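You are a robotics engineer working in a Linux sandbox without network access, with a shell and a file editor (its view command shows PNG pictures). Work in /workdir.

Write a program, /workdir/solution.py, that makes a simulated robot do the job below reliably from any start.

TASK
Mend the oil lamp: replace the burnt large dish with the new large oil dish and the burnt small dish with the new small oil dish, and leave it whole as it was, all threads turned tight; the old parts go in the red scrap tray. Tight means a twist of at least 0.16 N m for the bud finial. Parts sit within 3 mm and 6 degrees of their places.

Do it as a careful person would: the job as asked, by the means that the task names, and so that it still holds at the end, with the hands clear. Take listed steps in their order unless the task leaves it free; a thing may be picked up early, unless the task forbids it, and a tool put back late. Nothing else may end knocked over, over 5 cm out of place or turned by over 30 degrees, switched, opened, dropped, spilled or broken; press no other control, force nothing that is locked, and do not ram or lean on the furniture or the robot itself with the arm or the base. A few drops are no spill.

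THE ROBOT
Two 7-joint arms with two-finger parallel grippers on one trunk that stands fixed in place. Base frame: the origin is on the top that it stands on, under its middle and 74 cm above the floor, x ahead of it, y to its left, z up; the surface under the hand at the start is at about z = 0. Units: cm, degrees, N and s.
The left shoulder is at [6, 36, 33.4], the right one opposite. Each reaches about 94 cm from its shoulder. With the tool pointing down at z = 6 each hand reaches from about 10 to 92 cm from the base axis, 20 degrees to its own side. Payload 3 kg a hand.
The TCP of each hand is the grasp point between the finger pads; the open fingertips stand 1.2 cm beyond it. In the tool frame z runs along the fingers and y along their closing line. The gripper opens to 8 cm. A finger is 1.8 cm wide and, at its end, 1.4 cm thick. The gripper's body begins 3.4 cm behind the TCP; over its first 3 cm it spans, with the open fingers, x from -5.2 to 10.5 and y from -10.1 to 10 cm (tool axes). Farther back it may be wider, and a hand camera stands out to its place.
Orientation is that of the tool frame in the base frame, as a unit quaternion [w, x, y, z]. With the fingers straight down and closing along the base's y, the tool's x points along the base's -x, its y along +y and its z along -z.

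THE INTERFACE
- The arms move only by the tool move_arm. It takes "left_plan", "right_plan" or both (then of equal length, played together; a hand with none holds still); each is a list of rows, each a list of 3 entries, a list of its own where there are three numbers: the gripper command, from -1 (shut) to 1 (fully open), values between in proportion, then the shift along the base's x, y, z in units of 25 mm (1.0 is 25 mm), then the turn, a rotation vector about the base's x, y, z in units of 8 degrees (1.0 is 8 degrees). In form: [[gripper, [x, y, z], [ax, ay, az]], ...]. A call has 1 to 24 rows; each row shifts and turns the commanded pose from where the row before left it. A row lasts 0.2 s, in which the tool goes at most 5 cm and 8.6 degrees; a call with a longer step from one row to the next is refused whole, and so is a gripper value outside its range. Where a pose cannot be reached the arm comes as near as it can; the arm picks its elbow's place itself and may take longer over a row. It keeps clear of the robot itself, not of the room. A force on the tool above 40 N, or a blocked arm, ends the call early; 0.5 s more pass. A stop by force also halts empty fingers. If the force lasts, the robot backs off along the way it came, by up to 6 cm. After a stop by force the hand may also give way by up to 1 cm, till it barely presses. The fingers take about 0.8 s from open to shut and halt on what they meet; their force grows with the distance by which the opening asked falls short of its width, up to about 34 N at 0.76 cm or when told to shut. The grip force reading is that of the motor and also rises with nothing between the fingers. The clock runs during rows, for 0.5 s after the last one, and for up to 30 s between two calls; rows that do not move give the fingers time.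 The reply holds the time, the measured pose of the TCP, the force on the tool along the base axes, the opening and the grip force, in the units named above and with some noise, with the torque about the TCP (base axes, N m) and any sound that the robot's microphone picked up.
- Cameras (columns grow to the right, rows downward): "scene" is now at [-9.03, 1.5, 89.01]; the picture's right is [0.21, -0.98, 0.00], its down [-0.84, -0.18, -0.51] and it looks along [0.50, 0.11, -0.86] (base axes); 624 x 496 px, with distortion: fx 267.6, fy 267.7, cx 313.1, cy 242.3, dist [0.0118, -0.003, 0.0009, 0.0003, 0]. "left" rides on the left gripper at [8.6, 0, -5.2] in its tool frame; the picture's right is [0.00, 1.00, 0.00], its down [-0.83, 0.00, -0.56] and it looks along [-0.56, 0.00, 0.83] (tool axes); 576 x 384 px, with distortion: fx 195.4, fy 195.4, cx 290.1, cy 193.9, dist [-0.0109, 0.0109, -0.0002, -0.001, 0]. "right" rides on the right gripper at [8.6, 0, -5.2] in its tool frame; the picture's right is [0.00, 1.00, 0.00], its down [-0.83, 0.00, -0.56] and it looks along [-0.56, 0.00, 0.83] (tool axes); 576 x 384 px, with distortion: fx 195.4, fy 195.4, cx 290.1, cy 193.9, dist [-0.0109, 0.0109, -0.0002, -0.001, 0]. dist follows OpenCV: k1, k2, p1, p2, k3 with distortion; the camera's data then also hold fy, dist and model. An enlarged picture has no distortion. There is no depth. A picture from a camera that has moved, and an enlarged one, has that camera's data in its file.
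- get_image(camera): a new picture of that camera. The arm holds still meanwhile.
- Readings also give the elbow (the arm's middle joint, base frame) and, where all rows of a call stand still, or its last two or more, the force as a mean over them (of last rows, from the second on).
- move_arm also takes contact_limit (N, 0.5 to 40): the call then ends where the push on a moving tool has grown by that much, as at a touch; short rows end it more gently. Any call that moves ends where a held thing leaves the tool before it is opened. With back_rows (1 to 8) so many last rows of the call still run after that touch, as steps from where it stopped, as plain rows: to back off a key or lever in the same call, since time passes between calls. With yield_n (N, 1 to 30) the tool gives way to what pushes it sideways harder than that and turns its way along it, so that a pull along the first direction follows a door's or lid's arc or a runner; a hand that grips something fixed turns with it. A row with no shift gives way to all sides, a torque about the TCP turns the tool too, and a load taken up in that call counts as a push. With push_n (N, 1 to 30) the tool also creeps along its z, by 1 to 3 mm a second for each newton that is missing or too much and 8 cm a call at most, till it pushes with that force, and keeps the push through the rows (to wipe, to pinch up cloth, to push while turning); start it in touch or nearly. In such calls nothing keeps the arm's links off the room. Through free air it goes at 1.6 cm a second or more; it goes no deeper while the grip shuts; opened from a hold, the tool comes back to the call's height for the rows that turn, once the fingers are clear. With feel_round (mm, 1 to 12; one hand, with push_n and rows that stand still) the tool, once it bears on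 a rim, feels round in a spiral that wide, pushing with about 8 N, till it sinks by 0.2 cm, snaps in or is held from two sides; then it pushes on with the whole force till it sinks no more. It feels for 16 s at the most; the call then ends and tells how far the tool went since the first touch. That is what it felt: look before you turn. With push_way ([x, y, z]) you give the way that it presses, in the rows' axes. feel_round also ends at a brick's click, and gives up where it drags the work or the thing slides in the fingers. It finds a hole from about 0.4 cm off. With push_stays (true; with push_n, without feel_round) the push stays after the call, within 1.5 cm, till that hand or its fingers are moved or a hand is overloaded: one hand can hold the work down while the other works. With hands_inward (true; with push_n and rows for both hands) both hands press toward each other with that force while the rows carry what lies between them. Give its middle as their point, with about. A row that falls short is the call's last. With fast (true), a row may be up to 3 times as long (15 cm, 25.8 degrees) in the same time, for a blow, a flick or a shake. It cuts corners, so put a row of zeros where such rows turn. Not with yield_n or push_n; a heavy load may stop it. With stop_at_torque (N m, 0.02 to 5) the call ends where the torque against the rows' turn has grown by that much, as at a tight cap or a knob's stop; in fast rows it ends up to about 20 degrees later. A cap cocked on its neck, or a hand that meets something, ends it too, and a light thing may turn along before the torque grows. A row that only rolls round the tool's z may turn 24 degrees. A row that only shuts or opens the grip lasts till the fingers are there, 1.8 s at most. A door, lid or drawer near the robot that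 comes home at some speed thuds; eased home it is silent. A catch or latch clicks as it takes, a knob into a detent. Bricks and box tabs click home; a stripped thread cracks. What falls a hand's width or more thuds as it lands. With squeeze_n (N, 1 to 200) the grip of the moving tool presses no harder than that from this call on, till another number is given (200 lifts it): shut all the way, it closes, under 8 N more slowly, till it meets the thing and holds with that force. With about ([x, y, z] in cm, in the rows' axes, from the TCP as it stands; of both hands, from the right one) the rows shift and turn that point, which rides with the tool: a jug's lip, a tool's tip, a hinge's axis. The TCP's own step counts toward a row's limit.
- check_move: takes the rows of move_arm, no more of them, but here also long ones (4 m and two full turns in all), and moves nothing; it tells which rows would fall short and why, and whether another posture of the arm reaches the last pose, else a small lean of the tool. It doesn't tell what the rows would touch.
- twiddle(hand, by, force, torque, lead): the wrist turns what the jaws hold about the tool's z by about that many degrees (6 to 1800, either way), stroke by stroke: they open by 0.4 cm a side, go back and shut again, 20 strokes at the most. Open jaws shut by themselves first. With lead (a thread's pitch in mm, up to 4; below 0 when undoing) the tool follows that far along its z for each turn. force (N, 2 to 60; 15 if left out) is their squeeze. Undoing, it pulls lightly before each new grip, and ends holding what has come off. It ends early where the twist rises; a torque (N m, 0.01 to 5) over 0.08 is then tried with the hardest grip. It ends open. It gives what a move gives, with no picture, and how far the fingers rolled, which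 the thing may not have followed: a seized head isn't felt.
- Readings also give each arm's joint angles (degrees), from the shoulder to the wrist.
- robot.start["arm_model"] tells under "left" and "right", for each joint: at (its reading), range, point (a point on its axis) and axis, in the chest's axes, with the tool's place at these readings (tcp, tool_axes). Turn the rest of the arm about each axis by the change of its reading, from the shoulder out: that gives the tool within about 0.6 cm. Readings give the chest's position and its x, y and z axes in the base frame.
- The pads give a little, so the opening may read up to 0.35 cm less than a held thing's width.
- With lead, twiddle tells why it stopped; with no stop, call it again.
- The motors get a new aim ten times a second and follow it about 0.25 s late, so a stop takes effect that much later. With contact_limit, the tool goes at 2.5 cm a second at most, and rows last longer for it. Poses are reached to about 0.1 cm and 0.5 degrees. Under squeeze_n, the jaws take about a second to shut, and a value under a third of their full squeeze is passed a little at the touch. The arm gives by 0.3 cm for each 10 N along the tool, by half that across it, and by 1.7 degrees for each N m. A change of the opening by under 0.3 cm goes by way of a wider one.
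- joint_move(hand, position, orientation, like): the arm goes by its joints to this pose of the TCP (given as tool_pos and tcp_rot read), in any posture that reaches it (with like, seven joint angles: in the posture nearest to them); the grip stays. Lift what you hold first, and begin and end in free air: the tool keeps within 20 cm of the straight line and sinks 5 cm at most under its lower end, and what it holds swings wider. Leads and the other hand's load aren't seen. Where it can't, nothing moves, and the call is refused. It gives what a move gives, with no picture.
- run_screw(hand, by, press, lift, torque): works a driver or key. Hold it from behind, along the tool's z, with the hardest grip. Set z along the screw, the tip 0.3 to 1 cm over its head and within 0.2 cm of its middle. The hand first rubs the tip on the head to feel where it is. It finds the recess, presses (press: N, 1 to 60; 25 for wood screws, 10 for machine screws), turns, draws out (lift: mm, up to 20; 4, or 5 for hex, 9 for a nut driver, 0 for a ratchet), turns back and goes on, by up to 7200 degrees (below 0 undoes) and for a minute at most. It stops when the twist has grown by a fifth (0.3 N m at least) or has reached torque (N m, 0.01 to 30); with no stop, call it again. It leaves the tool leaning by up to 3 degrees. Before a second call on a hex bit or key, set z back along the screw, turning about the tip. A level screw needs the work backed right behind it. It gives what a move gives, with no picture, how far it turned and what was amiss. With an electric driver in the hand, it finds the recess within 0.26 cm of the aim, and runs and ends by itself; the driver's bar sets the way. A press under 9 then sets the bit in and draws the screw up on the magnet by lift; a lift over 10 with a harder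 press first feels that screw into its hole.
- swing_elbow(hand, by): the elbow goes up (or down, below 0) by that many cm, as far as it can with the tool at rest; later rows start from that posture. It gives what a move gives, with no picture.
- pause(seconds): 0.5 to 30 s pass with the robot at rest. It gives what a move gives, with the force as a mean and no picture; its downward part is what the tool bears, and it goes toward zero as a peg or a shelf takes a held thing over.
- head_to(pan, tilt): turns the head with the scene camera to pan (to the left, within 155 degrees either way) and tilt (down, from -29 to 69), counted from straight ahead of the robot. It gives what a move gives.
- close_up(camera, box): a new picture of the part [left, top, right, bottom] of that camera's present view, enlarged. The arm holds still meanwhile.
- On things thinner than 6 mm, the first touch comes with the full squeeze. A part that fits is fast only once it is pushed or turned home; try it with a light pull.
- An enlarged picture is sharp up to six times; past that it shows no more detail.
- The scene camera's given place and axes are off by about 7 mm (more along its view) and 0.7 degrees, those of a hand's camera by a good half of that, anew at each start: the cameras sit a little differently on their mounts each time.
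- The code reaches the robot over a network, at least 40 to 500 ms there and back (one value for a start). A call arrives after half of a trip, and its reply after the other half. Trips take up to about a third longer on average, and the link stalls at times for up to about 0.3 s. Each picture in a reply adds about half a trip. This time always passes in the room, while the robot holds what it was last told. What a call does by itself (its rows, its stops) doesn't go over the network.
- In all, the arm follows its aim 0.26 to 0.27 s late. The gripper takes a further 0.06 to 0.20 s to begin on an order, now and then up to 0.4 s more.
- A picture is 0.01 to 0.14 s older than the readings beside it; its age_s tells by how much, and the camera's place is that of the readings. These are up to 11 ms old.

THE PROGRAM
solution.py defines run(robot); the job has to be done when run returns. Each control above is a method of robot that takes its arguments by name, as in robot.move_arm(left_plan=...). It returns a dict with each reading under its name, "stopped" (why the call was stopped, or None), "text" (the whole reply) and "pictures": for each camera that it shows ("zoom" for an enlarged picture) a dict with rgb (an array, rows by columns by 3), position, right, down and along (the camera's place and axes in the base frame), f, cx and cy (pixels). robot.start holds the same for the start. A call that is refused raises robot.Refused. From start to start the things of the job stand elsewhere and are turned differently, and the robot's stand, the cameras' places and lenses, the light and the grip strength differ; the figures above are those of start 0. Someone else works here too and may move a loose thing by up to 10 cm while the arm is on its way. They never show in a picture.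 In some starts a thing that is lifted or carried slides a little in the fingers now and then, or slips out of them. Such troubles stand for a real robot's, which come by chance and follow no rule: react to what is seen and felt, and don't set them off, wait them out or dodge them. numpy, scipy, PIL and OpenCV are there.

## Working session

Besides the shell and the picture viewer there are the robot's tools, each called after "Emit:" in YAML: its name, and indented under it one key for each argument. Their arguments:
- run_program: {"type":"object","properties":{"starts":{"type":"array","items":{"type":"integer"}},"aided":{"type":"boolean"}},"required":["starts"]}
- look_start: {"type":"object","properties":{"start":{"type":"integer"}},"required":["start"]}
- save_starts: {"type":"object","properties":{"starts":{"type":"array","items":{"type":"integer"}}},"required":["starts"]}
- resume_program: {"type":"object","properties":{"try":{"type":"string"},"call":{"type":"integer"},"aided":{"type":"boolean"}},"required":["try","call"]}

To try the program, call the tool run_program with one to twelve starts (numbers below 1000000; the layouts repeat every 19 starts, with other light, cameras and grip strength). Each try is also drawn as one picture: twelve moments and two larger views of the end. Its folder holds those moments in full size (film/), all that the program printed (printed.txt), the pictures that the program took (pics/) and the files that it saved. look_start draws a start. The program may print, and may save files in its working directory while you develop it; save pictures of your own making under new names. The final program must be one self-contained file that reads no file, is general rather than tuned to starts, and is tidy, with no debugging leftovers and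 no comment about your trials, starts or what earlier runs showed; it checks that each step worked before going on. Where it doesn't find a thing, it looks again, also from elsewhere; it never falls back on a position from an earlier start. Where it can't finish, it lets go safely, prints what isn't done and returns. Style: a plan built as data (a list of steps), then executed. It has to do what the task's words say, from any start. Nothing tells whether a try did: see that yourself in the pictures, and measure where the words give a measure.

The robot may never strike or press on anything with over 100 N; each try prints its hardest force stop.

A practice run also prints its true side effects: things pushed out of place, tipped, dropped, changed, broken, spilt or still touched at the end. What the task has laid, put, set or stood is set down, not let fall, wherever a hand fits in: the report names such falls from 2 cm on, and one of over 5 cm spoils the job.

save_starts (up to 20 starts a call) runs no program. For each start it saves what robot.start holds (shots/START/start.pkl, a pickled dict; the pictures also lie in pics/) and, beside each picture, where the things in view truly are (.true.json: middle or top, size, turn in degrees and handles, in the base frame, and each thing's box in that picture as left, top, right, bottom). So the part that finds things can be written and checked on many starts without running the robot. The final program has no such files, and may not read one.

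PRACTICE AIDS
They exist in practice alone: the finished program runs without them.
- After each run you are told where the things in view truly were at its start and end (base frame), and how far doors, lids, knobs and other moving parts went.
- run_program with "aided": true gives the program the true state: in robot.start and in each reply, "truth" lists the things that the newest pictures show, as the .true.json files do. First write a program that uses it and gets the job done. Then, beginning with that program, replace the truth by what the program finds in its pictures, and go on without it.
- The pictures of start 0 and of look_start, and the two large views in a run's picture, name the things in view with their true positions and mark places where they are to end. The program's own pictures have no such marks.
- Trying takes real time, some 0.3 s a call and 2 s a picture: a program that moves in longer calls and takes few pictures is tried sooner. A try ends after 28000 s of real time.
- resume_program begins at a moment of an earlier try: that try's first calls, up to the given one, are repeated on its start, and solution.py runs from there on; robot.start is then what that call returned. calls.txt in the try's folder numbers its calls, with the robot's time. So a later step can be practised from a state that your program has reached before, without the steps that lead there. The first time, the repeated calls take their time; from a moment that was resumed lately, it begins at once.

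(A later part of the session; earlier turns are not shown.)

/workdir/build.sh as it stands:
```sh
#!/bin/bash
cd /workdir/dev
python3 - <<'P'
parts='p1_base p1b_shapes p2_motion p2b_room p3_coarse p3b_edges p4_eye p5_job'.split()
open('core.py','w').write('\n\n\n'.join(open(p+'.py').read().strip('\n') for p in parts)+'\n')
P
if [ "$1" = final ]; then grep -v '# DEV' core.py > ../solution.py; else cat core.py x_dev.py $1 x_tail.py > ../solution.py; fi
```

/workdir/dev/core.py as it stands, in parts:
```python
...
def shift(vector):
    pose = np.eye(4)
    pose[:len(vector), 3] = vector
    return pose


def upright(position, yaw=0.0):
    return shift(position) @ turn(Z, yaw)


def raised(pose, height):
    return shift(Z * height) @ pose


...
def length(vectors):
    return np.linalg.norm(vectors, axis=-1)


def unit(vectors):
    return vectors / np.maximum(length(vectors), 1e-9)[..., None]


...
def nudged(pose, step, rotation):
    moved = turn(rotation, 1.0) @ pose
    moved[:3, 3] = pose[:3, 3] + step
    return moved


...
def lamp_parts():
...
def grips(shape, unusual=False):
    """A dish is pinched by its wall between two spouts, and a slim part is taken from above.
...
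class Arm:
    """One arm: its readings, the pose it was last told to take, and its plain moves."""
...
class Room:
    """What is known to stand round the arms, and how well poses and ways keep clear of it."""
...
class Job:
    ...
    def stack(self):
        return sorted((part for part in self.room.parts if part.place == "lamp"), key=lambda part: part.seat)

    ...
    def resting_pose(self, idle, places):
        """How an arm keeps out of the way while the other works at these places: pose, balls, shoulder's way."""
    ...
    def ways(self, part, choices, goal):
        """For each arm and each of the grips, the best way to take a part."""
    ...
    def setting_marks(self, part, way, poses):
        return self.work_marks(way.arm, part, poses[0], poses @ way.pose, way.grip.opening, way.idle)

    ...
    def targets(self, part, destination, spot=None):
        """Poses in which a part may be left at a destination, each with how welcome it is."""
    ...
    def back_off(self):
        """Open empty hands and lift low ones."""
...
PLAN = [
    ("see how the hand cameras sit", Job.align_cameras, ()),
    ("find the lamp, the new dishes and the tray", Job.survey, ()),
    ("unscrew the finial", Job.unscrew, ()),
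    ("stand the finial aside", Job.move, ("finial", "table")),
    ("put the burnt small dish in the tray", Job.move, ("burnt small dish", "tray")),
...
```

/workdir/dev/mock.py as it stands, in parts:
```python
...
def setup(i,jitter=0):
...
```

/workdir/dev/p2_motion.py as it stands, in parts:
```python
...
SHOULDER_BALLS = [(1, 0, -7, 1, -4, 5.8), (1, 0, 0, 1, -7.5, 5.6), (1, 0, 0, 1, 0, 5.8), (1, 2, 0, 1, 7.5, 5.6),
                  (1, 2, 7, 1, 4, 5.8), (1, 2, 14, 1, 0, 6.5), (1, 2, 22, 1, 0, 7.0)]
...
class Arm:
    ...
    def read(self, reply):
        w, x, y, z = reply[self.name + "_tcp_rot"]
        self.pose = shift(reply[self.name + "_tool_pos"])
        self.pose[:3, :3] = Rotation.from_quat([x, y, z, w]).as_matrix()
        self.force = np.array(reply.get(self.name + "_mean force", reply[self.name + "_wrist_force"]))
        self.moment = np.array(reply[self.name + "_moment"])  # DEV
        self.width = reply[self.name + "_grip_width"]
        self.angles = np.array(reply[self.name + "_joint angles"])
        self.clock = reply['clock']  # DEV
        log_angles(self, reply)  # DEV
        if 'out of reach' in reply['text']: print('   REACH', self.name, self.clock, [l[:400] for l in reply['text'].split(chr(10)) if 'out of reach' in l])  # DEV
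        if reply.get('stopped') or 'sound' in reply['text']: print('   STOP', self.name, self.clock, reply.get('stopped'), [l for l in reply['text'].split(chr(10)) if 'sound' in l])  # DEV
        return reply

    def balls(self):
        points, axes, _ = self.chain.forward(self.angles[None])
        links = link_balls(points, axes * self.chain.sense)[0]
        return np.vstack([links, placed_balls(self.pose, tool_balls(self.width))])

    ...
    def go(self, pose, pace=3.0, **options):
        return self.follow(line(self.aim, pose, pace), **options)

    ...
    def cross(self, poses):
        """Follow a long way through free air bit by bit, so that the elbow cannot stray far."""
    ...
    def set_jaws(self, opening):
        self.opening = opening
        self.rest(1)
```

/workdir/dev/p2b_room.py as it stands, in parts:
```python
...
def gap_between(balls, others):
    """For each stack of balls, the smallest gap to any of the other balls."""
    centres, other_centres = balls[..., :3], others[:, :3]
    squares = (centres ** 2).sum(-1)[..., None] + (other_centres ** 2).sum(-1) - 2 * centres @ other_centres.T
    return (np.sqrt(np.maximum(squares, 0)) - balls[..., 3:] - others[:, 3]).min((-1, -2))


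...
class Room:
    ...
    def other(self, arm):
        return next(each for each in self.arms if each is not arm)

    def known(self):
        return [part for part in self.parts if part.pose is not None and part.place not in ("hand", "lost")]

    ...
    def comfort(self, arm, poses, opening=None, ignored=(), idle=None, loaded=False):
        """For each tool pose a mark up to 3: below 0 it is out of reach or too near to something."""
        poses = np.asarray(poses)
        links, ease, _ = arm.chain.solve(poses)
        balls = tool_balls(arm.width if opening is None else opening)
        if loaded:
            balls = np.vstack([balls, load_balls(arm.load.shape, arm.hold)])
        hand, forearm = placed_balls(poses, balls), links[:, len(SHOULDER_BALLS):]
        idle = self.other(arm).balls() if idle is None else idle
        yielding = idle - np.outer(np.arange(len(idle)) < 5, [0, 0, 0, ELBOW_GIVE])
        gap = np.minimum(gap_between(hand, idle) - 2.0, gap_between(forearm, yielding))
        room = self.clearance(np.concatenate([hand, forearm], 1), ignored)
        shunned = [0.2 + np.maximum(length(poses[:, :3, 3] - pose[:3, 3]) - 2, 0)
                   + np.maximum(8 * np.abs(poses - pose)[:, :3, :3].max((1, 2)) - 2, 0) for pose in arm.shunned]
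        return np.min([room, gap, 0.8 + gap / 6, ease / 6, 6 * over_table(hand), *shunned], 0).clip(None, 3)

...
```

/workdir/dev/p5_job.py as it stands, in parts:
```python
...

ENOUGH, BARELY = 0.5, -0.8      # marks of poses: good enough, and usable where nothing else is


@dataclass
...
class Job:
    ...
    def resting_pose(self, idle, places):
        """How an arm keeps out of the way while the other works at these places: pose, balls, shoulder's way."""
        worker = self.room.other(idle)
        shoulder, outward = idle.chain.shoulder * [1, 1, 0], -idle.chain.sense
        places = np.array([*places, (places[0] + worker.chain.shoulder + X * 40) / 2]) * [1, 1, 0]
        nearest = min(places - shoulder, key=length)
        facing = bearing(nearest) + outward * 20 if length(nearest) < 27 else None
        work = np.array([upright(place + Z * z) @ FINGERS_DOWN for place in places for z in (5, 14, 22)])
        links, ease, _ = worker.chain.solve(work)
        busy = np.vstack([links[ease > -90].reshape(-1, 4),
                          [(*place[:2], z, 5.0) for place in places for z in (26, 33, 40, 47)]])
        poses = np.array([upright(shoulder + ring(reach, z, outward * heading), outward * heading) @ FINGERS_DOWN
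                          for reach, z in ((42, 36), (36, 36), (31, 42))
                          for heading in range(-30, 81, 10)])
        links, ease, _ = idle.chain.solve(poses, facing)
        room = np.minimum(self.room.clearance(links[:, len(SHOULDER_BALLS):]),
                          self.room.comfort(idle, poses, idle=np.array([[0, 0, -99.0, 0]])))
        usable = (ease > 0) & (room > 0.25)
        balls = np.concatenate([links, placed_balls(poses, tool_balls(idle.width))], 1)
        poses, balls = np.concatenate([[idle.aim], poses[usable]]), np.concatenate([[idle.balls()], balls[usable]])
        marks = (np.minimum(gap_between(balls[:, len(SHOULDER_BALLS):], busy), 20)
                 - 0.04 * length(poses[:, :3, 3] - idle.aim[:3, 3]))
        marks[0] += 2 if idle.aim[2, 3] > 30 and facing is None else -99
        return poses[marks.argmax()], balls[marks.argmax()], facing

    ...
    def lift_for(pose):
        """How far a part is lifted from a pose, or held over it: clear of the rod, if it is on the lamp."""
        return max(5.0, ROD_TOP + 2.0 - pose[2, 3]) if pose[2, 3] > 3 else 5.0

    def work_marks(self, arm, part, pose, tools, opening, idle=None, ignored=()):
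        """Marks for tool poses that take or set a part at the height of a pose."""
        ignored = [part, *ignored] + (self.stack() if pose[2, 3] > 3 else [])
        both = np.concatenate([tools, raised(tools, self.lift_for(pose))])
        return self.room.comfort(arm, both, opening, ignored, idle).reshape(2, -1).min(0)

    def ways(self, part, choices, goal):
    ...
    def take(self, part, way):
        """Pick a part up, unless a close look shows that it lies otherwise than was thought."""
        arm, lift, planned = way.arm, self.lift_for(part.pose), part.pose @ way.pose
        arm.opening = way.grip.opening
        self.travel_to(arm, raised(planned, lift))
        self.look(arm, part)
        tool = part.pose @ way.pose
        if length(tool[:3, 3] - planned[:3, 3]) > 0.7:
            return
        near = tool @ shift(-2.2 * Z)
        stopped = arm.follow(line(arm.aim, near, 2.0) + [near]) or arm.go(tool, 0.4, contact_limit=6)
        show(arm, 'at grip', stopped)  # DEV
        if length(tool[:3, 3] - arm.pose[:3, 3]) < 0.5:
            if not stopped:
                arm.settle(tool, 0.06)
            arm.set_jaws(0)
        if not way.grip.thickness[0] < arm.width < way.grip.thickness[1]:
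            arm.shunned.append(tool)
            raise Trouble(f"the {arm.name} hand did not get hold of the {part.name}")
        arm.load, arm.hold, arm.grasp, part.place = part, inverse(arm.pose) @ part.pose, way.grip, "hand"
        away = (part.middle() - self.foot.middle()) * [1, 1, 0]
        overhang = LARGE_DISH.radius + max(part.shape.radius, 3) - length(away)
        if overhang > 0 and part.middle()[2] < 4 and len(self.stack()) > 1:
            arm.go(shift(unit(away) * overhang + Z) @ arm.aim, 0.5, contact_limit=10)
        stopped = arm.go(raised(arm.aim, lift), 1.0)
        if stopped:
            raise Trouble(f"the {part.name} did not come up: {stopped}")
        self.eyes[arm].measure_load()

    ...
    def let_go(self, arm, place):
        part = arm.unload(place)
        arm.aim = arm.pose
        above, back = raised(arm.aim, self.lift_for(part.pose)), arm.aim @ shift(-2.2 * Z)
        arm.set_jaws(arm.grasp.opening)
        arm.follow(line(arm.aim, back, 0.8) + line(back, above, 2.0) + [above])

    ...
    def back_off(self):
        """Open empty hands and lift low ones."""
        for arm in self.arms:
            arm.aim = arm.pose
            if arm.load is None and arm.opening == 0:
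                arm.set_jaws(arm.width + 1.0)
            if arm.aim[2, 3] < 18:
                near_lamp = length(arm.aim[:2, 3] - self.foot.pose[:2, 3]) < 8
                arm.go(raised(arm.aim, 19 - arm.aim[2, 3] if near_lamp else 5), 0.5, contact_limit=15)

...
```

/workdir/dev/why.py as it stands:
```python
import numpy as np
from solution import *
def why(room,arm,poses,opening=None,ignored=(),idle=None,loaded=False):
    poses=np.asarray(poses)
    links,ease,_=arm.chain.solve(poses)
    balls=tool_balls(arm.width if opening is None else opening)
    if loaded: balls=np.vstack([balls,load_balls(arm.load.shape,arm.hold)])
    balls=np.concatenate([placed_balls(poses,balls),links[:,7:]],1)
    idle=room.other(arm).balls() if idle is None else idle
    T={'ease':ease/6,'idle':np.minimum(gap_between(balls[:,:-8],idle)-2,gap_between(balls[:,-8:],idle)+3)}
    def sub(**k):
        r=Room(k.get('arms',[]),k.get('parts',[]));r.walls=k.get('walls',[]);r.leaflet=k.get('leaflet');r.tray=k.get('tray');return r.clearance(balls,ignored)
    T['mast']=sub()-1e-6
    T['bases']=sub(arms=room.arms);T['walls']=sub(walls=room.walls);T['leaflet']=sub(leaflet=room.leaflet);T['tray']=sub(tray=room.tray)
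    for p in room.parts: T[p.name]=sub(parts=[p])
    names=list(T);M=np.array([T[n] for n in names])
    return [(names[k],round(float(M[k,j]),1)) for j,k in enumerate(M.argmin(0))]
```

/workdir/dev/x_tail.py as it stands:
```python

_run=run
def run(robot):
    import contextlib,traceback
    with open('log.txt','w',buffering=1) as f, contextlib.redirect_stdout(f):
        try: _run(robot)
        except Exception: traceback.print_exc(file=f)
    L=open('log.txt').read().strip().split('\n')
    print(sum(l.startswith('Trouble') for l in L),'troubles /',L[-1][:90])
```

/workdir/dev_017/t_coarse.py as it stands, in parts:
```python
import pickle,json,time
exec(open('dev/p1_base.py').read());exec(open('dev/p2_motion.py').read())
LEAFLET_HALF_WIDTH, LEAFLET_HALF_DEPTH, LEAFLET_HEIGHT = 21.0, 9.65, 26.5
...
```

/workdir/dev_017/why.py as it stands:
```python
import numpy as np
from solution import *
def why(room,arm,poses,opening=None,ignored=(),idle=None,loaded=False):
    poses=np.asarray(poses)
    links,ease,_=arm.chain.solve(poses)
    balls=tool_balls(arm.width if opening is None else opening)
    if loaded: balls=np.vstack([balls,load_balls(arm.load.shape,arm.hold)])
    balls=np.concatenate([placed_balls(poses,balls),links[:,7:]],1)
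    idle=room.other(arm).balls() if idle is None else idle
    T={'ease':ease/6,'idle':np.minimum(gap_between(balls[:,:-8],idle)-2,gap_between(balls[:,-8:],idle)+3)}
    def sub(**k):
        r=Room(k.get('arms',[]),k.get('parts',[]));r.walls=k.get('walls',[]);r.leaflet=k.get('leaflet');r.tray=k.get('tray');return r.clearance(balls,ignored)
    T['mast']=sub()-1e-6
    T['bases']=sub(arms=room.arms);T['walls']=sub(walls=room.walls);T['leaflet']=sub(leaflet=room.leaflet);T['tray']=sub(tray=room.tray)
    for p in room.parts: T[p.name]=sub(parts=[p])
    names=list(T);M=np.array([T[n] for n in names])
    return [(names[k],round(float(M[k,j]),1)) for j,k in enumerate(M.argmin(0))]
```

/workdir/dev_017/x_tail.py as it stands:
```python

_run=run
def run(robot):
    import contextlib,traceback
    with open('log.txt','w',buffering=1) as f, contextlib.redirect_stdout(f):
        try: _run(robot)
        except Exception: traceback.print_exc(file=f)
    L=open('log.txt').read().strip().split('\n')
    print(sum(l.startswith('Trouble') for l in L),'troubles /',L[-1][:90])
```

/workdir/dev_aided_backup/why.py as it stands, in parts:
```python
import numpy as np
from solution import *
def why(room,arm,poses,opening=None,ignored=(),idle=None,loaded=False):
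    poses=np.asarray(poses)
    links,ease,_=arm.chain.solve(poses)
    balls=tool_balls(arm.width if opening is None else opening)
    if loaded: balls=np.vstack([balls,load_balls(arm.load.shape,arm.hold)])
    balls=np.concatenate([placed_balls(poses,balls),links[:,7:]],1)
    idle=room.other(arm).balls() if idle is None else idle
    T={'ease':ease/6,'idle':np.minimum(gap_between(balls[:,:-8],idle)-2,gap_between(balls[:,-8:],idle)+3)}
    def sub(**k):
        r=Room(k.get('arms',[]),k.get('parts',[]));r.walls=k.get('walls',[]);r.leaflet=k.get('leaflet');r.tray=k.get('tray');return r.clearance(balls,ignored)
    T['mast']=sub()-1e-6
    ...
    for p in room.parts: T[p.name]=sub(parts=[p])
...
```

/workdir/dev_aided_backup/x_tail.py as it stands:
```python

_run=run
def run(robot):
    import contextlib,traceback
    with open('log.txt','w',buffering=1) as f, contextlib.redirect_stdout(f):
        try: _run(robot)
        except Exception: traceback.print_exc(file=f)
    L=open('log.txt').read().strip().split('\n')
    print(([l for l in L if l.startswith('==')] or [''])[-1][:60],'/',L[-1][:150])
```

```bash
cd /workdir && python3 - <<'P'
def sub(p,a,b):
    s=open(p).read();assert s.count(a)==1,(p,a,s.count(a));open(p,'w').write(s.replace(a,b))
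J='dev/p5_job.py'
sub(J,"""        marks = (np.minimum(gap_between(balls[:, len(SHOULDER_BALLS):], busy), 20)
""","""        marks = (sum(np.minimum(gap_between(half, busy), 20) for half in np.split(balls, [len(SHOULDER_BALLS)], 1))
""")
sub(J,"""        both = np.concatenate([tools, raised(tools, self.lift_for(pose))])
        return self.room.comfort(arm, both, opening, ignored, idle).reshape(2, -1).min(0)
""","""        stages = np.concatenate([tools, tools @ DRAWN_BACK, raised(tools, self.lift_for(pose))])
        return self.room.comfort(arm, stages, opening, ignored, idle).reshape(3, -1).min(0)
""")
sub(J,"near = tool @ shift(-2.2 * Z)","near = tool @ DRAWN_BACK")
sub(J,"arm.aim @ shift(-2.2 * Z)","arm.aim @ DRAWN_BACK")
sub(J,"""usable where nothing else is
""","""usable where nothing else is
DRAWN_BACK = shift(-2.2 * Z)    # from a grip, till the fingers are clear
""")
sub(J,"""        \"\"\"Open empty hands and lift low ones.\"\"\"
        for arm in self.arms:
            arm.aim = arm.pose
            if arm.load is None and arm.opening == 0:
                arm.set_jaws(arm.width + 1.0)
""","""        \"\"\"Open empty hands, tip a wrist away from the other arm if that stopped it, and lift low hands.\"\"\"
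        for arm in self.arms:
            arm.aim, hemmed_in = arm.pose, arm.hemmed_in
            if arm.load is None and arm.opening == 0:
                arm.set_jaws(arm.width + 1.0)
            if hemmed_in:
                away = self.room.away_from_other(arm)
                step = 2 * away * (arm.aim[2, 3] > 20)
                arm.go(nudged(arm.aim, step, 6 * np.cross(away, arm.aim[:3, 2])), contact_limit=6)
""")
R='dev/p2b_room.py'
sub(R,"gap_between(hand, idle) - 2.0","gap_between(hand, idle) - 2.4")
sub(R,"""    def known(self):
""","""    def away_from_other(self, arm):
        own, others = arm.balls()[:, None], self.other(arm).balls()
        offsets = (own - others)[..., :3]
        nearness = np.exp((own + others)[..., 3] - length(offsets))
        return unit((unit(offsets) * nearness[..., None]).sum((0, 1)) / nearness.sum())

    def known(self):
""")
M='dev/p2_motion.py'
sub(M,"""        self.angles = np.array(reply[self.name + "_joint angles"])
""","""        self.angles = np.array(reply[self.name + "_joint angles"])
        self.hemmed_in = "meet the other arm" in reply["text"]
""")
P
./build.sh && ./mk.sh > /tmp/after.txt; diff <(cut -d' ' -f1- /tmp/before.txt | sed 's/ leaf.* T=/ T=/') <(sed 's/ leaf.* T=/ T=/' /tmp/after.txt) | grep '^>'
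```

```text
> 0:L 2.92|R 0.56|R 2.59|L 1.24|R 1.94|R 1.26,L 0.67|R 2.01 T=397 e1
> 1:R 3.0|L 3.0|R 3.0|L 1.86|L 1.94|R 1.49|L 1.87 T=356 e6
> 2:R 3.0|L 3.0|R 3.0|L 1.59|L 1.15|L 1.86|L 2.05 T=313 e7
> 4:R 3.0|L 2.35|R 1.41|L 1.86|L 1.93|R 1.86|L 2.47 T=386 e4
> 5:R 1.17|L 2.08|R 1.35|L [33.  9.  0.] 1.95,L 1.76|L 0.98|L 1.86|L 2.01 T=322 e5
> 6:R 2.28|L 2.01|R 2.06|L 1.86|L 2.28|L 1.86|L 1.89 T=315 e9
> 7:R 2.59|L 2.48|R 2.68|L 1.86|L 2.15|R 1.86|L 2.13 T=386 e4
> 8:R 1.8|L 2.04|R 2.28|L 1.86|L 2.49|L 1.86|L 1.9 T=308 e5
> 9:R 3.0|L 2.73|R 1.37|R 0.88|L 1.93|L 1.86|L 2.01 T=349 e5
> 10:L 2.82|L 2.0|L 2.99|L 1.86|L 1.59|R 1.86|L 3.0 T=316 e7
> 11:R 3.0|L 3.0|R 2.98|L 1.86|L 2.29|L 1.86|L 2.13 T=318 e7
> 13:R 3.0|L 3.0|R 2.38|L 1.86|L 2.3|L 1.36|L 3.0 T=324 e2
> 15:L [30.  9.  0.] 2.47,R 1.86|L 1.82|R 0.62|L 1.86|L 2.13|L 1.86|L 2.2 T=355 e3
> 16:L [33. 18.  0.] 1.7,R 1.86|L [42.  0.  0.] 1.41|L [36. 18.  0.] 1.98,R 1.86|L 1.86,R [36. 18.  0.] 1.21|L 1.56|L 1.86|L 2.19 T=475 e6
> 17:R 1.91|L 2.0|R 1.05|L 1.86|L 1.54|L 1.86|L 2.01 T=320 e2
> 18:R 0.7|L 2.1|R 1.27|L 1.86|L 2.1|L 1.86|L 2.2 T=320 e4
```

```bash
cd /workdir && cat > /tmp/d9.py <<'P'
import sys;sys.path[:0]=['.','dev']
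from mock import *
from why import why
R,J=setup(int(sys.argv[1]))
for st in PLAN[:7]: print(step(R,J,*st))
part=J.parts['new large dish'];L=J.arms[0]
pose,idle,f=J.resting_pose(J.arms[1],[part.pose[:3,3],J.foot.pose[:3,3]]);print(pose[:3,3],f,part.pose[:3,3],J.foot.pose[:3,3],J.room.leaflet[:3,3])
poses=J.targets(part,'lamp')[0]
for w in J.ways(part,grips(part.shape),J.foot.pose[:3,3]):
    print(w.arm.name,round(w.mark,2),J.setting_marks(part,w,poses),why(J.room,w.arm,poses@w.pose,1.3,[part]+J.stack(),w.idle))
P
OPENBLAS_NUM_THREADS=1 python3 /tmp/d9.py 9
```

```text
('', '')
('', '')
('', '')
('', '')
('R 3.0', '')
('L 2.73', '')
('R 1.37', '')
[ 13.29 -77.35  36.  ] None [51.67 13.5   0.  ] [ 35.2 -21.1   0. ] [ 61.43 -25.77   0.  ]
left -0.15 [-1.8   0.69 -2.86 -1.74 -8.39] [('ease', -1.8), ('ease', 0.7), ('idle', -1.2), ('ease', -0.7), ('ease', -8.4)]
left 1.86 [ -2.86  -1.74   0.36   0.75 -16.13] [('idle', -1.2), ('ease', -0.7), ('leaflet', 0.4), ('stem', 0.7), ('ease', -16.1)]
left -1.46 [-0.42 -3.5  -1.17 -9.57 -2.96] [('ease', -0.4), ('idle', -1.7), ('ease', -0.3), ('ease', -9.6), ('ease', -3.0)]
left 1.86 [ -3.5   -1.17   0.38   0.56 -14.54] [('idle', -1.7), ('ease', -0.3), ('leaflet', 0.4), ('stem', 0.6), ('ease', -14.5)]
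left -1.22 [ 1.83 -0.69 -2.14 -7.26 -0.42] [('ease', 1.8), ('idle', 0.7), ('ease', -2.1), ('ease', -7.3), ('ease', -0.4)]
left 1.86 [-0.69 -1.55  0.67  0.14 -1.8 ] [('idle', 0.7), ('ease', -0.6), ('leaflet', 0.7), ('ease', 0.1), ('ease', 0.4)]
right 0.05 [-1.3  -8.54  0.62  0.36  0.75] [('ease', -0.3), ('ease', -8.5), ('ease', 1.2), ('leaflet', 0.4), ('stem', 0.7)]
right 1.86 [ -2.75   0.75  -1.3   -8.54 -11.08] [('ease', -2.4), ('stem', 0.7), ('ease', -0.3), ('ease', -8.5), ('ease', -11.1)]
right 0.95 [ 0.38  0.56 -0.54 -9.15 -0.15] [('leaflet', 0.4), ('stem', 0.6), ('ease', 0.5), ('ease', -9.1), ('ease', 0.7)]
right 1.86 [ -3.75   0.56  -0.54  -9.15 -10.87] [('ease', -3.2), ('stem', 0.6), ('ease', 0.5), ('ease', -9.1), ('ease', -10.9)]
right 0.56 [-3.07 -7.66  1.36  0.67  2.37] [('ease', -3.1), ('ease', -7.7), ('ease', 1.7), ('leaflet', 0.7), ('ease', 2.5)]
right 0.88 [ -1.75   2.37  -3.07 -12.07 -11.42] [('ease', -1.6), ('ease', 2.5), ('ease', -3.1), ('ease', -12.1), ('ease', -11.4)]
```

```bash
cd /workdir && cat dev/core.py dev/x_dev.py > solution.py && cat >> solution.py <<'P'
def run(robot):
    J=Job.__new__(Job);J.arms=[Arm(robot,'left'),Arm(robot,'right')];A,B=J.arms
    P=lamp_parts();J.foot=P[0];J.foot.pose=upright([35.2,-21,0]);J.room=Room(J.arms,P)
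    def st(t,r=None):
        a=A.balls();b=B.balls()
        print(t,r,A.pose[:3,3],A.pose[:3,2],A.angles,'gap',gap_between(a[7:15],b).round(1),gap_between(a[15:],b).round(1),A.hemmed_in)
    top=A.aim
    st('down',A.go(shift([-0.3,-0.5,-6.5])@top,1.0))
    st('side',A.go(shift([-1.5,-1,0])@A.aim,.3));print(J.room.away_from_other(A))
    st('up',A.go(raised(A.aim,4),1.0))
    if not A.hemmed_in: st('side',A.go(shift([-1.5,-1,0])@A.aim,.3))
    J.back_off();st('back')
P
```

```text
(no output)
```

Emit:
resume_program:
  try: "039_start1016"
  call: 218

```text
start 1016: the program ran to its end; ended at 349 s after 5 calls; force stops 0; side effects: none; picture: runs/047_start1016/film.png
truly, at the start (base frame, cm): oil lamp foot middle [35.2, -21.1, 5.7], turned -84.0 degrees; large oil dish middle [51.3, 13.2, 1.0], turned 160.0 degrees; lamp stem middle [35.2, -21.1, 7.5], turned -84.0 degrees; small oil dish middle [42.0, 28.9, 1.0], turned -147.0 degrees; bud finial middle [35.2, -21.1, 13.5], turned -84.0 degrees; burnt large dish middle [34.9, -21.1, 5.4], turned -84.0 degrees; burnt small dish middle [35.0, -21.1, 11.3], turned -84.0 degrees; scrap top [34.0, -46.0, 0.4], turned -90.0 degrees; leaflet middle [61.4, -26.2, 13.3], turned -85.0 degrees; red scrap tray middle [34.0, -46.0, 1.1], turned -90.0 degrees
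truly, at the end (base frame, cm): oil lamp foot middle [35.2, -21.0, 5.7], turned -84.0 degrees; large oil dish middle [35.2, -21.3, 5.4], turned -12.0 degrees; lamp stem middle [39.1, -3.1, 2.8], turned 126.0 degrees; small oil dish middle [42.0, 28.9, 1.0], turned -147.0 degrees; bud finial middle [60.0, 32.9, 2.9], turned -105.0 degrees; burnt large dish middle [29.2, -45.4, 1.4], turned -174.0 degrees; red scrap tray middle [34.0, -46.0, 1.1], turned -90.0 degrees; leaflet middle [61.4, -26.2, 13.3], turned -85.0 degrees
down None [ 31.58 -26.04   9.09] [ 0.24  0.34 -0.91] [  28.3   82.9   79.4   77.6  -89.5  104.1 -113. ] gap 3.4 1.8 False
side None [ 30.67 -26.68   9.06] [ 0.24  0.34 -0.91] [  29.8   82.9   79.2   76.4  -89.2  104.1 -112.6] gap 2.5 0.9 False
[ 0.98  0.09 -0.2 ]
   REACH left 346.8 ['left hand out of reach, approached as far as the arm can: row 1 (row 1: the arm would meet the other arm; short by 1.0 cm and 0.0 degrees)']
up out of reach [ 30.67 -26.68   9.05] [ 0.24  0.34 -0.91] [  29.8   82.9   79.2   76.4  -89.2  104.1 -112.6] gap 2.5 0.9 True
   REACH left 348.8 ['left hand out of reach, approached as far as the arm can: row 3 (row 3: the arm would meet the other arm; short by 0.5 cm and 0.0 degrees)']
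back None [ 30.66 -26.71   9.84] [ 0.15  0.35 -0.93] [  29.7   83.5   80.8   73.6  -85.2  104.8 -114.3] gap 2.6 3.1 True
```

```bash
cd /workdir && cat >> solution.py <<'P'
    for k in range(3):
        own, others = A.balls()[:, None], B.balls();g=length((own-others)[...,:3])-(own+others)[...,3];i,j=np.unravel_index(g.argmin(),g.shape)
        print(J.room.away_from_other(A),i,j,own[i,0],others[j])
        J.back_off();st('back')
P
```

```text
(no output)
```

Emit:
resume_program:
  try: "039_start1016"
  call: 218

```text
start 1016: the program ran to its end; ended at 354 s after 7 calls; force stops 0; side effects: none; picture: runs/048_start1016/film.png
truly, at the start (base frame, cm): oil lamp foot middle [35.2, -21.1, 5.7], turned -84.0 degrees; large oil dish middle [51.3, 13.2, 1.0], turned 160.0 degrees; lamp stem middle [35.2, -21.1, 7.5], turned -84.0 degrees; small oil dish middle [42.0, 28.9, 1.0], turned -147.0 degrees; bud finial middle [35.2, -21.1, 13.5], turned -84.0 degrees; burnt large dish middle [34.9, -21.1, 5.4], turned -84.0 degrees; burnt small dish middle [35.0, -21.1, 11.3], turned -84.0 degrees; scrap top [34.0, -46.0, 0.4], turned -90.0 degrees; leaflet middle [61.4, -26.2, 13.3], turned -85.0 degrees; red scrap tray middle [34.0, -46.0, 1.1], turned -90.0 degrees
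truly, at the end (base frame, cm): oil lamp foot middle [35.2, -21.0, 5.7], turned -84.0 degrees; large oil dish middle [35.2, -21.3, 5.4], turned -12.0 degrees; lamp stem middle [39.1, -3.1, 2.8], turned 126.0 degrees; small oil dish middle [42.0, 28.9, 1.0], turned -147.0 degrees; bud finial middle [60.0, 32.9, 2.9], turned -105.0 degrees; burnt large dish middle [29.2, -45.4, 1.4], turned -174.0 degrees; red scrap tray middle [34.0, -46.0, 1.1], turned -90.0 degrees; leaflet middle [61.4, -26.2, 13.3], turned -85.0 degrees
down None [ 31.53 -26.02   9.04] [ 0.24  0.34 -0.91] [  28.2   82.9   79.4   77.7  -89.5  104.  -112.9] gap 3.5 1.7 False
side None [ 30.68 -26.67   9.06] [ 0.24  0.34 -0.91] [  29.8   82.9   79.2   76.4  -89.2  104.1 -112.6] gap 2.5 0.9 False
[ 0.98  0.09 -0.2 ]
   REACH left 346.8 ['left hand out of reach, approached as far as the arm can: row 1 (row 1: the arm would meet the other arm; short by 1.0 cm and 0.0 degrees)']
up out of reach [ 30.68 -26.67   9.06] [ 0.24  0.34 -0.91] [  29.8   82.9   79.2   76.4  -89.2  104.1 -112.6] gap 2.5 0.9 True
   REACH left 348.8 ['left hand out of reach, approached as far as the arm can: row 3 (row 3: the arm would meet the other arm; short by 0.5 cm and 0.0 degrees)']
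back None [ 30.67 -26.72   9.88] [ 0.15  0.35 -0.93] [  29.8   83.5   80.8   73.5  -85.2  104.8 -114.3] gap 2.6 3.1 True
[ 0.87  0.47 -0.14] 13 3 [ 21.4  -24.11  31.77   5.  ] [ 13.32 -34.38  33.41   5.6 ]
back None [ 30.65 -26.68  19.01] [ 0.07  0.31 -0.95] [  27.5   78.1   86.7   73.1  -78.3  108.6 -115.5] gap 5.6 5.0 False
[ 0.98  0.21 -0.03] 55 3 [ 26.36 -35.29  29.61   3.  ] [ 13.32 -34.38  33.41   5.6 ]
back None [ 30.65 -26.68  19.01] [ 0.07  0.31 -0.95] [  27.5   78.1   86.7   73.1  -78.3  108.6 -115.5] gap 5.6 5.0 False
[ 0.98  0.21 -0.03] 55 3 [ 26.36 -35.29  29.61   3.  ] [ 13.32 -34.38  33.41   5.6 ]
back None [ 30.65 -26.68  19.01] [ 0.07  0.31 -0.95] [  27.5   78.1   86.7   73.1  -78.3  108.6 -115.5] gap 5.6 5.0 False
```

```bash
cd /workdir && ./build.sh && cat tr.sh
```

```text
#!/bin/bash
for d in /workdir/runs/$1*; do echo "#### $(basename $d)"; grep -v "posture\|bulge" $d/log.txt | grep -E -B${2:-1} "^Trouble|FIND|Traceback|Error|Not done" | grep -v '^--' | sed -E 's/ +/ /g; s/stopped in row [0-9]+ \((left|right) hand\)://; s/; the commanded.*//' | cut -c1-130; done
```

Emit:
run_program:
  starts: [1024,1025,1026,1027,1028,1029,1030,1031,1035,1041,1042,1054]

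```text
start 1024: the program ran to its end; ended at 554 s after 360 calls; force stops 0; side effects: none; picture: runs/049_start1024/film.png
truly, at the start (base frame, cm): oil lamp foot middle [28.7, -18.9, 5.7], turned -109.0 degrees; large oil dish middle [16.8, -2.5, 1.0], turned -173.0 degrees; lamp stem middle [28.7, -18.9, 7.5], turned -109.0 degrees; small oil dish middle [29.7, 19.8, 1.0], turned 165.0 degrees; bud finial middle [28.7, -18.9, 13.5], turned -109.0 degrees; burnt large dish middle [28.4, -18.8, 5.4], turned -109.0 degrees; burnt small dish middle [28.5, -18.8, 11.3], turned -109.0 degrees; scrap top [29.0, -51.0, 0.4], turned -90.0 degrees; leaflet middle [56.3, -19.6, 13.3], turned -99.0 degrees; red scrap tray middle [29.0, -51.0, 1.1], turned -90.0 degrees
truly, at the end (base frame, cm): oil lamp foot middle [28.7, -18.9, 5.7], turned -109.0 degrees; large oil dish middle [28.7, -18.5, 5.4], turned 179.0 degrees; small oil dish middle [28.7, -18.7, 11.3], turned 179.0 degrees; bud finial middle [28.7, -18.9, 13.5], turned -76.0 degrees; burnt large dish middle [24.0, -51.3, 1.4], turned 144.0 degrees; burnt small dish middle [35.7, -50.7, 1.4], turned -96.0 degrees; red scrap tray middle [29.0, -51.0, 1.1], turned -90.0 degrees
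0 troubles / The lamp is mended.

start 1025: the program ran to its end; ended at 727 s after 367 calls; force stops 0; side effects: none; picture: runs/049_start1025/film.png
truly, at the start (base frame, cm): oil lamp foot middle [28.3, -27.5, 5.7], turned -111.0 degrees; large oil dish middle [19.9, -5.9, 1.0], turned 27.0 degrees; lamp stem middle [28.3, -27.5, 7.5], turned -111.0 degrees; small oil dish middle [18.2, 10.5, 1.0], turned -144.0 degrees; bud finial middle [28.3, -27.5, 13.5], turned -111.0 degrees; burnt large dish middle [28.0, -27.4, 5.4], turned -111.0 degrees; burnt small dish middle [28.0, -27.4, 11.3], turned -111.0 degrees; scrap top [29.0, -56.0, 0.4], turned -90.0 degrees; leaflet middle [54.9, -20.1, 13.3], turned -95.0 degrees; red scrap tray middle [29.0, -56.0, 1.1], turned -90.0 degrees
truly, at the end (base frame, cm): oil lamp foot middle [28.3, -27.5, 5.7], turned -111.0 degrees; large oil dish middle [28.5, -27.8, 5.4], turned 33.0 degrees; lamp stem middle [28.3, -27.5, 7.5], turned -118.0 degrees; small oil dish middle [28.1, -27.7, 11.3], turned -40.0 degrees; bud finial middle [28.3, -27.5, 13.5], turned -131.0 degrees; burnt large dish middle [35.1, -56.3, 1.4], turned 84.0 degrees; burnt small dish middle [22.6, -56.3, 1.4], turned -171.0 degrees; scrap top [29.0, -56.0, 0.4], turned -90.0 degrees; red scrap tray middle [29.0, -56.0, 1.1], turned -90.0 degrees
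0 troubles / The lamp is mended.

start 1026: the program ran to its end; ended at 681 s after 423 calls; force stops 0; side effects: none; picture: runs/049_start1026/film.png
truly, at the start (base frame, cm): oil lamp foot middle [18.1, 2.9, 5.7], turned -102.0 degrees; large oil dish middle [21.8, 53.3, 1.0], turned -80.0 degrees; small oil dish middle [35.7, 25.2, 1.0], turned -61.0 degrees; bud finial middle [18.1, 2.9, 13.5], turned -102.0 degrees; burnt large dish middle [17.7, 3.0, 5.4], turned -102.0 degrees; burnt small dish middle [17.8, 3.0, 11.3], turned -102.0 degrees; scrap top [29.0, -21.0, 0.4], turned -90.0 degrees; leaflet middle [58.1, 15.4, 13.3], turned -87.0 degrees
truly, at the end (base frame, cm): oil lamp foot middle [18.1, 2.9, 5.7], turned -102.0 degrees; large oil dish middle [18.0, 3.2, 5.4], turned -174.0 degrees; small oil dish middle [18.0, 3.0, 11.3], turned -102.0 degrees; bud finial middle [18.1, 2.9, 13.5], turned 139.0 degrees; burnt large dish middle [33.7, -23.4, 1.4], turned -126.0 degrees; burnt small dish middle [21.7, -17.0, 1.4], turned -110.0 degrees; scrap top [29.0, -21.0, 0.4], turned -90.0 degrees; red scrap tray middle [29.0, -21.0, 1.1], turned -90.0 degrees
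0 troubles / The lamp is mended.

start 1027: the program ran to its end; ended at 591 s after 375 calls; force stops 0; side effects: none; picture: runs/049_start1027/film.png
truly, at the start (base frame, cm): oil lamp foot middle [37.8, -13.3, 5.7], turned -52.0 degrees; large oil dish middle [22.0, 3.3, 1.0], turned 88.0 degrees; lamp stem middle [37.8, -13.3, 7.5], turned -52.0 degrees; small oil dish middle [7.0, 20.0, 1.0], turned 108.0 degrees; bud finial middle [37.8, -13.3, 13.5], turned -52.0 degrees; burnt large dish middle [37.6, -13.5, 5.4], turned -52.0 degrees; burnt small dish middle [37.6, -13.4, 11.3], turned -52.0 degrees; scrap top [56.6, -36.8, 0.4], turned -45.0 degrees; leaflet middle [63.0, -0.1, 13.3], turned -42.0 degrees; red scrap tray middle [56.6, -36.8, 1.1], turned -45.0 degrees
truly, at the end (base frame, cm): oil lamp foot middle [37.8, -13.3, 5.7], turned -52.0 degrees; large oil dish middle [38.1, -13.2, 5.4], turned 92.0 degrees; lamp stem middle [37.9, -13.3, 7.5], turned -43.0 degrees; small oil dish middle [38.1, -13.2, 11.3], turned 93.0 degrees; bud finial middle [37.8, -13.3, 13.5], turned 10.0 degrees; burnt large dish middle [59.7, -32.9, 1.4], turned -98.0 degrees; burnt small dish middle [48.9, -39.1, 1.4], turned -8.0 degrees; scrap top [56.6, -36.8, 0.4], turned -45.0 degrees
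0 troubles / The lamp is mended.

start 1028: the program ran to its end; ended at 643 s after 359 calls; force stops 0; side effects: none; picture: runs/049_start1028/film.png
truly, at the start (base frame, cm): oil lamp foot middle [40.6, -15.1, 5.7], turned -34.0 degrees; large oil dish middle [13.6, -16.1, 1.0], turned -161.0 degrees; lamp stem middle [40.6, -15.1, 7.5], turned -34.0 degrees; small oil dish middle [27.9, 9.1, 1.0], turned 124.0 degrees; bud finial middle [40.6, -15.1, 13.5], turned -34.0 degrees; burnt large dish middle [40.4, -15.4, 5.4], turned -34.0 degrees; burnt small dish middle [40.5, -15.3, 11.3], turned -34.0 degrees; scrap top [56.6, -36.8, 0.4], turned -45.0 degrees; leaflet middle [62.6, 3.4, 13.3], turned -45.0 degrees; red scrap tray middle [56.6, -36.8, 1.1], turned -45.0 degrees
truly, at the end (base frame, cm): oil lamp foot middle [40.6, -15.0, 5.7], turned -33.0 degrees; large oil dish middle [40.6, -14.7, 5.4], turned -178.0 degrees; lamp stem middle [40.6, -15.0, 7.5], turned -94.0 degrees; small oil dish middle [40.8, -14.9, 11.3], turned 110.0 degrees; bud finial middle [40.6, -15.0, 13.5], turned 171.0 degrees; burnt large dish middle [59.8, -32.8, 1.4], turned -98.0 degrees; burnt small dish middle [48.9, -39.0, 1.4], turned 6.0 degrees; scrap top [56.6, -36.8, 0.4], turned -45.0 degrees
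0 troubles / The lamp is mended.

start 1029: the program ran to its end; ended at 613 s after 353 calls; force stops 0; side effects: none; picture: runs/049_start1029/film.png
truly, at the start (base frame, cm): oil lamp foot middle [39.5, -23.8, 5.7], turned -65.0 degrees; large oil dish middle [20.5, -11.4, 1.0], turned 178.0 degrees; lamp stem middle [39.5, -23.8, 7.5], turned -65.0 degrees; small oil dish middle [49.4, 8.7, 1.0], turned -157.0 degrees; bud finial middle [39.5, -23.8, 13.5], turned -65.0 degrees; burnt large dish middle [39.2, -23.9, 5.4], turned -65.0 degrees; burnt small dish middle [39.3, -23.9, 11.3], turned -65.0 degrees; scrap top [39.0, -51.0, 0.4], turned -90.0 degrees; leaflet middle [70.9, -27.1, 13.3], turned -91.0 degrees; red scrap tray middle [39.0, -51.0, 1.1], turned -90.0 degrees
truly, at the end (base frame, cm): oil lamp foot middle [39.5, -23.8, 5.7], turned -65.0 degrees; large oil dish middle [39.7, -23.6, 5.4], turned 151.0 degrees; lamp stem middle [39.5, -23.9, 7.5], turned -57.0 degrees; small oil dish middle [39.6, -23.7, 11.3], turned 150.0 degrees; bud finial middle [39.5, -23.8, 13.5], turned 107.0 degrees; burnt large dish middle [43.6, -51.2, 1.4], turned -69.0 degrees; burnt small dish middle [32.0, -47.4, 1.4], turned -39.0 degrees; scrap top [39.0, -51.0, 0.4], turned -90.0 degrees; red scrap tray middle [39.0, -51.0, 1.1], turned -90.0 degrees
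0 troubles / The lamp is mended.

start 1030: the program ran to its end; ended at 718 s after 386 calls; force stops 0; side effects: none; picture: runs/049_start1030/film.png
truly, at the start (base frame, cm): oil lamp foot middle [32.6, -17.4, 5.7], turned -85.0 degrees; large oil dish middle [17.0, 0.7, 1.0], turned -45.0 degrees; lamp stem middle [32.6, -17.4, 7.5], turned -85.0 degrees; small oil dish middle [9.1, 19.4, 1.0], turned -156.0 degrees; bud finial middle [32.6, -17.4, 13.5], turned -85.0 degrees; burnt large dish middle [32.3, -17.4, 5.4], turned -85.0 degrees; burnt small dish middle [32.4, -17.4, 11.3], turned -85.0 degrees; scrap top [56.6, -36.8, 0.4], turned -45.0 degrees; leaflet middle [64.5, 0.2, 13.3], turned -44.0 degrees; red scrap tray middle [56.6, -36.8, 1.1], turned -45.0 degrees
truly, at the end (base frame, cm): oil lamp foot middle [32.6, -17.4, 5.7], turned -85.0 degrees; large oil dish middle [32.5, -17.6, 5.4], turned -14.0 degrees; lamp stem middle [32.5, -17.4, 7.5], turned -86.0 degrees; small oil dish middle [32.5, -17.1, 11.3], turned -157.0 degrees; bud finial middle [32.6, -17.4, 13.5], turned -26.0 degrees; burnt large dish middle [61.6, -34.7, 1.4], turned -25.0 degrees; burnt small dish middle [49.0, -39.0, 1.4], turned -84.0 degrees; scrap top [56.6, -36.8, 0.4], turned -45.0 degrees
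0 troubles / The lamp is mended.

start 1031: the program ran to its end; ended at 816 s after 424 calls; force stops 0; side effects: none; picture: runs/049_start1031/film.png
truly, at the start (base frame, cm): oil lamp foot middle [20.6, -15.4, 5.7], turned -61.0 degrees; large oil dish middle [30.4, -33.1, 1.0], turned -91.0 degrees; small oil dish middle [13.7, 2.4, 1.0], turned 108.0 degrees; bud finial middle [20.6, -15.4, 13.5], turned -61.0 degrees; burnt large dish middle [20.3, -15.5, 5.4], turned -61.0 degrees; burnt small dish middle [20.4, -15.5, 11.3], turned -61.0 degrees; scrap top [24.0, -56.0, 0.4], turned -90.0 degrees; red scrap tray middle [24.0, -56.0, 1.1], turned -90.0 degrees; leaflet middle [52.4, -30.4, 13.3], turned -88.0 degrees
truly, at the end (base frame, cm): oil lamp foot middle [20.6, -15.4, 5.7], turned -61.0 degrees; large oil dish middle [20.3, -15.2, 5.4], turned -133.0 degrees; small oil dish middle [20.8, -15.5, 11.3], turned 83.0 degrees; bud finial middle [20.6, -15.4, 13.5], turned 145.0 degrees; burnt small dish middle [31.1, -55.7, 1.4], turned 172.0 degrees; leaflet middle [52.4, -30.4, 13.3], turned -88.0 degrees; red scrap tray middle [24.0, -56.0, 1.1], turned -90.0 degrees
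0 troubles / The lamp is mended.

start 1035: the program ran to its end; ended at 689 s after 364 calls; force stops 0; side effects: none; picture: runs/049_start1035/film.png
truly, at the start (base frame, cm): oil lamp foot middle [35.2, -21.1, 5.7], turned -84.0 degrees; large oil dish middle [51.3, 13.2, 1.0], turned 160.0 degrees; lamp stem middle [35.2, -21.1, 7.5], turned -84.0 degrees; small oil dish middle [42.0, 28.9, 1.0], turned -147.0 degrees; bud finial middle [35.2, -21.1, 13.5], turned -84.0 degrees; burnt large dish middle [34.9, -21.1, 5.4], turned -84.0 degrees; burnt small dish middle [35.0, -21.1, 11.3], turned -84.0 degrees; scrap top [34.0, -46.0, 0.4], turned -90.0 degrees; red scrap tray middle [34.0, -46.0, 1.1], turned -90.0 degrees; leaflet middle [61.4, -26.2, 13.3], turned -85.0 degrees
truly, at the end (base frame, cm): oil lamp foot middle [35.2, -21.0, 5.7], turned -85.0 degrees; large oil dish middle [35.1, -20.8, 5.4], turned -157.0 degrees; lamp stem middle [35.2, -21.0, 7.5], turned -88.0 degrees; small oil dish middle [35.0, -21.0, 11.3], turned -84.0 degrees; bud finial middle [35.2, -21.0, 13.5], turned -27.0 degrees; burnt large dish middle [29.1, -48.1, 1.4], turned -159.0 degrees; burnt small dish middle [41.1, -46.0, 1.4], turned -174.0 degrees; scrap top [34.0, -46.0, 0.4], turned -90.0 degrees
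0 troubles / The lamp is mended.

start 1041: the program ran to its end; ended at 777 s after 391 calls; force stops 0; side effects: none; picture: runs/049_start1041/film.png
truly, at the start (base frame, cm): oil lamp foot middle [25.4, -27.2, 5.7], turned -52.0 degrees; large oil dish middle [19.8, -4.4, 1.0], turned 29.0 degrees; lamp stem middle [25.4, -27.2, 7.5], turned -52.0 degrees; small oil dish middle [37.5, 22.9, 1.0], turned -161.0 degrees; bud finial middle [25.4, -27.2, 13.5], turned -52.0 degrees; burnt large dish middle [25.1, -27.4, 5.4], turned -52.0 degrees; burnt small dish middle [25.2, -27.4, 11.3], turned -52.0 degrees; scrap top [34.0, -56.0, 0.4], turned -90.0 degrees; leaflet middle [55.6, -22.7, 13.3], turned -95.0 degrees; red scrap tray middle [34.0, -56.0, 1.1], turned -90.0 degrees
truly, at the end (base frame, cm): oil lamp foot middle [25.3, -27.3, 5.7], turned -53.0 degrees; large oil dish middle [25.4, -27.5, 5.4], turned 19.0 degrees; small oil dish middle [25.1, -27.4, 11.3], turned -53.0 degrees; bud finial middle [25.3, -27.3, 13.5], turned 60.0 degrees; burnt large dish middle [38.7, -53.9, 1.4], turned -174.0 degrees; burnt small dish middle [27.1, -60.2, 1.4], turned 157.0 degrees; scrap top [34.0, -56.0, 0.4], turned -90.0 degrees; red scrap tray middle [34.0, -56.0, 1.1], turned -90.0 degrees
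0 troubles / The lamp is mended.

start 1042: the program ran to its end; ended at 1077 s after 634 calls; force stops 0; side effects: none; picture: runs/049_start1042/film.png
truly, at the start (base frame, cm): oil lamp foot middle [21.3, -31.3, 5.7], turned -107.0 degrees; large oil dish middle [16.1, -10.5, 1.0], turned -29.0 degrees; small oil dish middle [17.2, 8.2, 1.0], turned -49.0 degrees; bud finial middle [21.3, -31.3, 13.5], turned -107.0 degrees; burnt large dish middle [21.0, -31.2, 5.4], turned -107.0 degrees; burnt small dish middle [21.1, -31.2, 11.3], turned -107.0 degrees; leaflet middle [57.5, -33.6, 13.3], turned -89.0 degrees
truly, at the end (base frame, cm): oil lamp foot middle [21.3, -31.3, 5.7], turned -107.0 degrees; large oil dish middle [21.2, -31.6, 5.4], turned -35.0 degrees; lamp stem middle [21.4, -31.3, 7.5], turned 162.0 degrees; small oil dish middle [21.3, -31.5, 11.3], turned -36.0 degrees; bud finial middle [21.3, -31.3, 13.5], turned -112.0 degrees; burnt large dish middle [18.5, -55.5, 1.4], turned -141.0 degrees; burnt small dish middle [30.7, -55.5, 1.4], turned -171.0 degrees; red scrap tray middle [24.0, -56.0, 1.1], turned -90.0 degrees
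0 troubles / The lamp is mended.

start 1054: the program ran to its end; ended at 617 s after 368 calls; force stops 0; side effects: none; picture: runs/049_start1054/film.png
truly, at the start (base frame, cm): oil lamp foot middle [35.2, -21.1, 5.7], turned -84.0 degrees; large oil dish middle [51.3, 13.2, 1.0], turned 160.0 degrees; lamp stem middle [35.2, -21.1, 7.5], turned -84.0 degrees; small oil dish middle [42.0, 28.9, 1.0], turned -147.0 degrees; bud finial middle [35.2, -21.1, 13.5], turned -84.0 degrees; burnt large dish middle [34.9, -21.1, 5.4], turned -84.0 degrees; burnt small dish middle [35.0, -21.1, 11.3], turned -84.0 degrees; scrap top [34.0, -46.0, 0.4], turned -90.0 degrees; red scrap tray middle [34.0, -46.0, 1.1], turned -90.0 degrees; leaflet middle [61.4, -26.2, 13.3], turned -85.0 degrees
truly, at the end (base frame, cm): oil lamp foot middle [35.2, -21.1, 5.7], turned -84.0 degrees; large oil dish middle [35.1, -20.8, 5.4], turned -156.0 degrees; lamp stem middle [35.2, -21.0, 7.5], turned -88.0 degrees; small oil dish middle [35.0, -21.2, 11.3], turned -85.0 degrees; bud finial middle [35.2, -21.1, 13.5], turned 130.0 degrees; burnt large dish middle [40.1, -45.5, 1.4], turned 141.0 degrees; burnt small dish middle [27.1, -50.1, 1.4], turned -99.0 degrees; scrap top [34.0, -46.0, 0.4], turned -90.0 degrees
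0 troubles / The lamp is mended.
```

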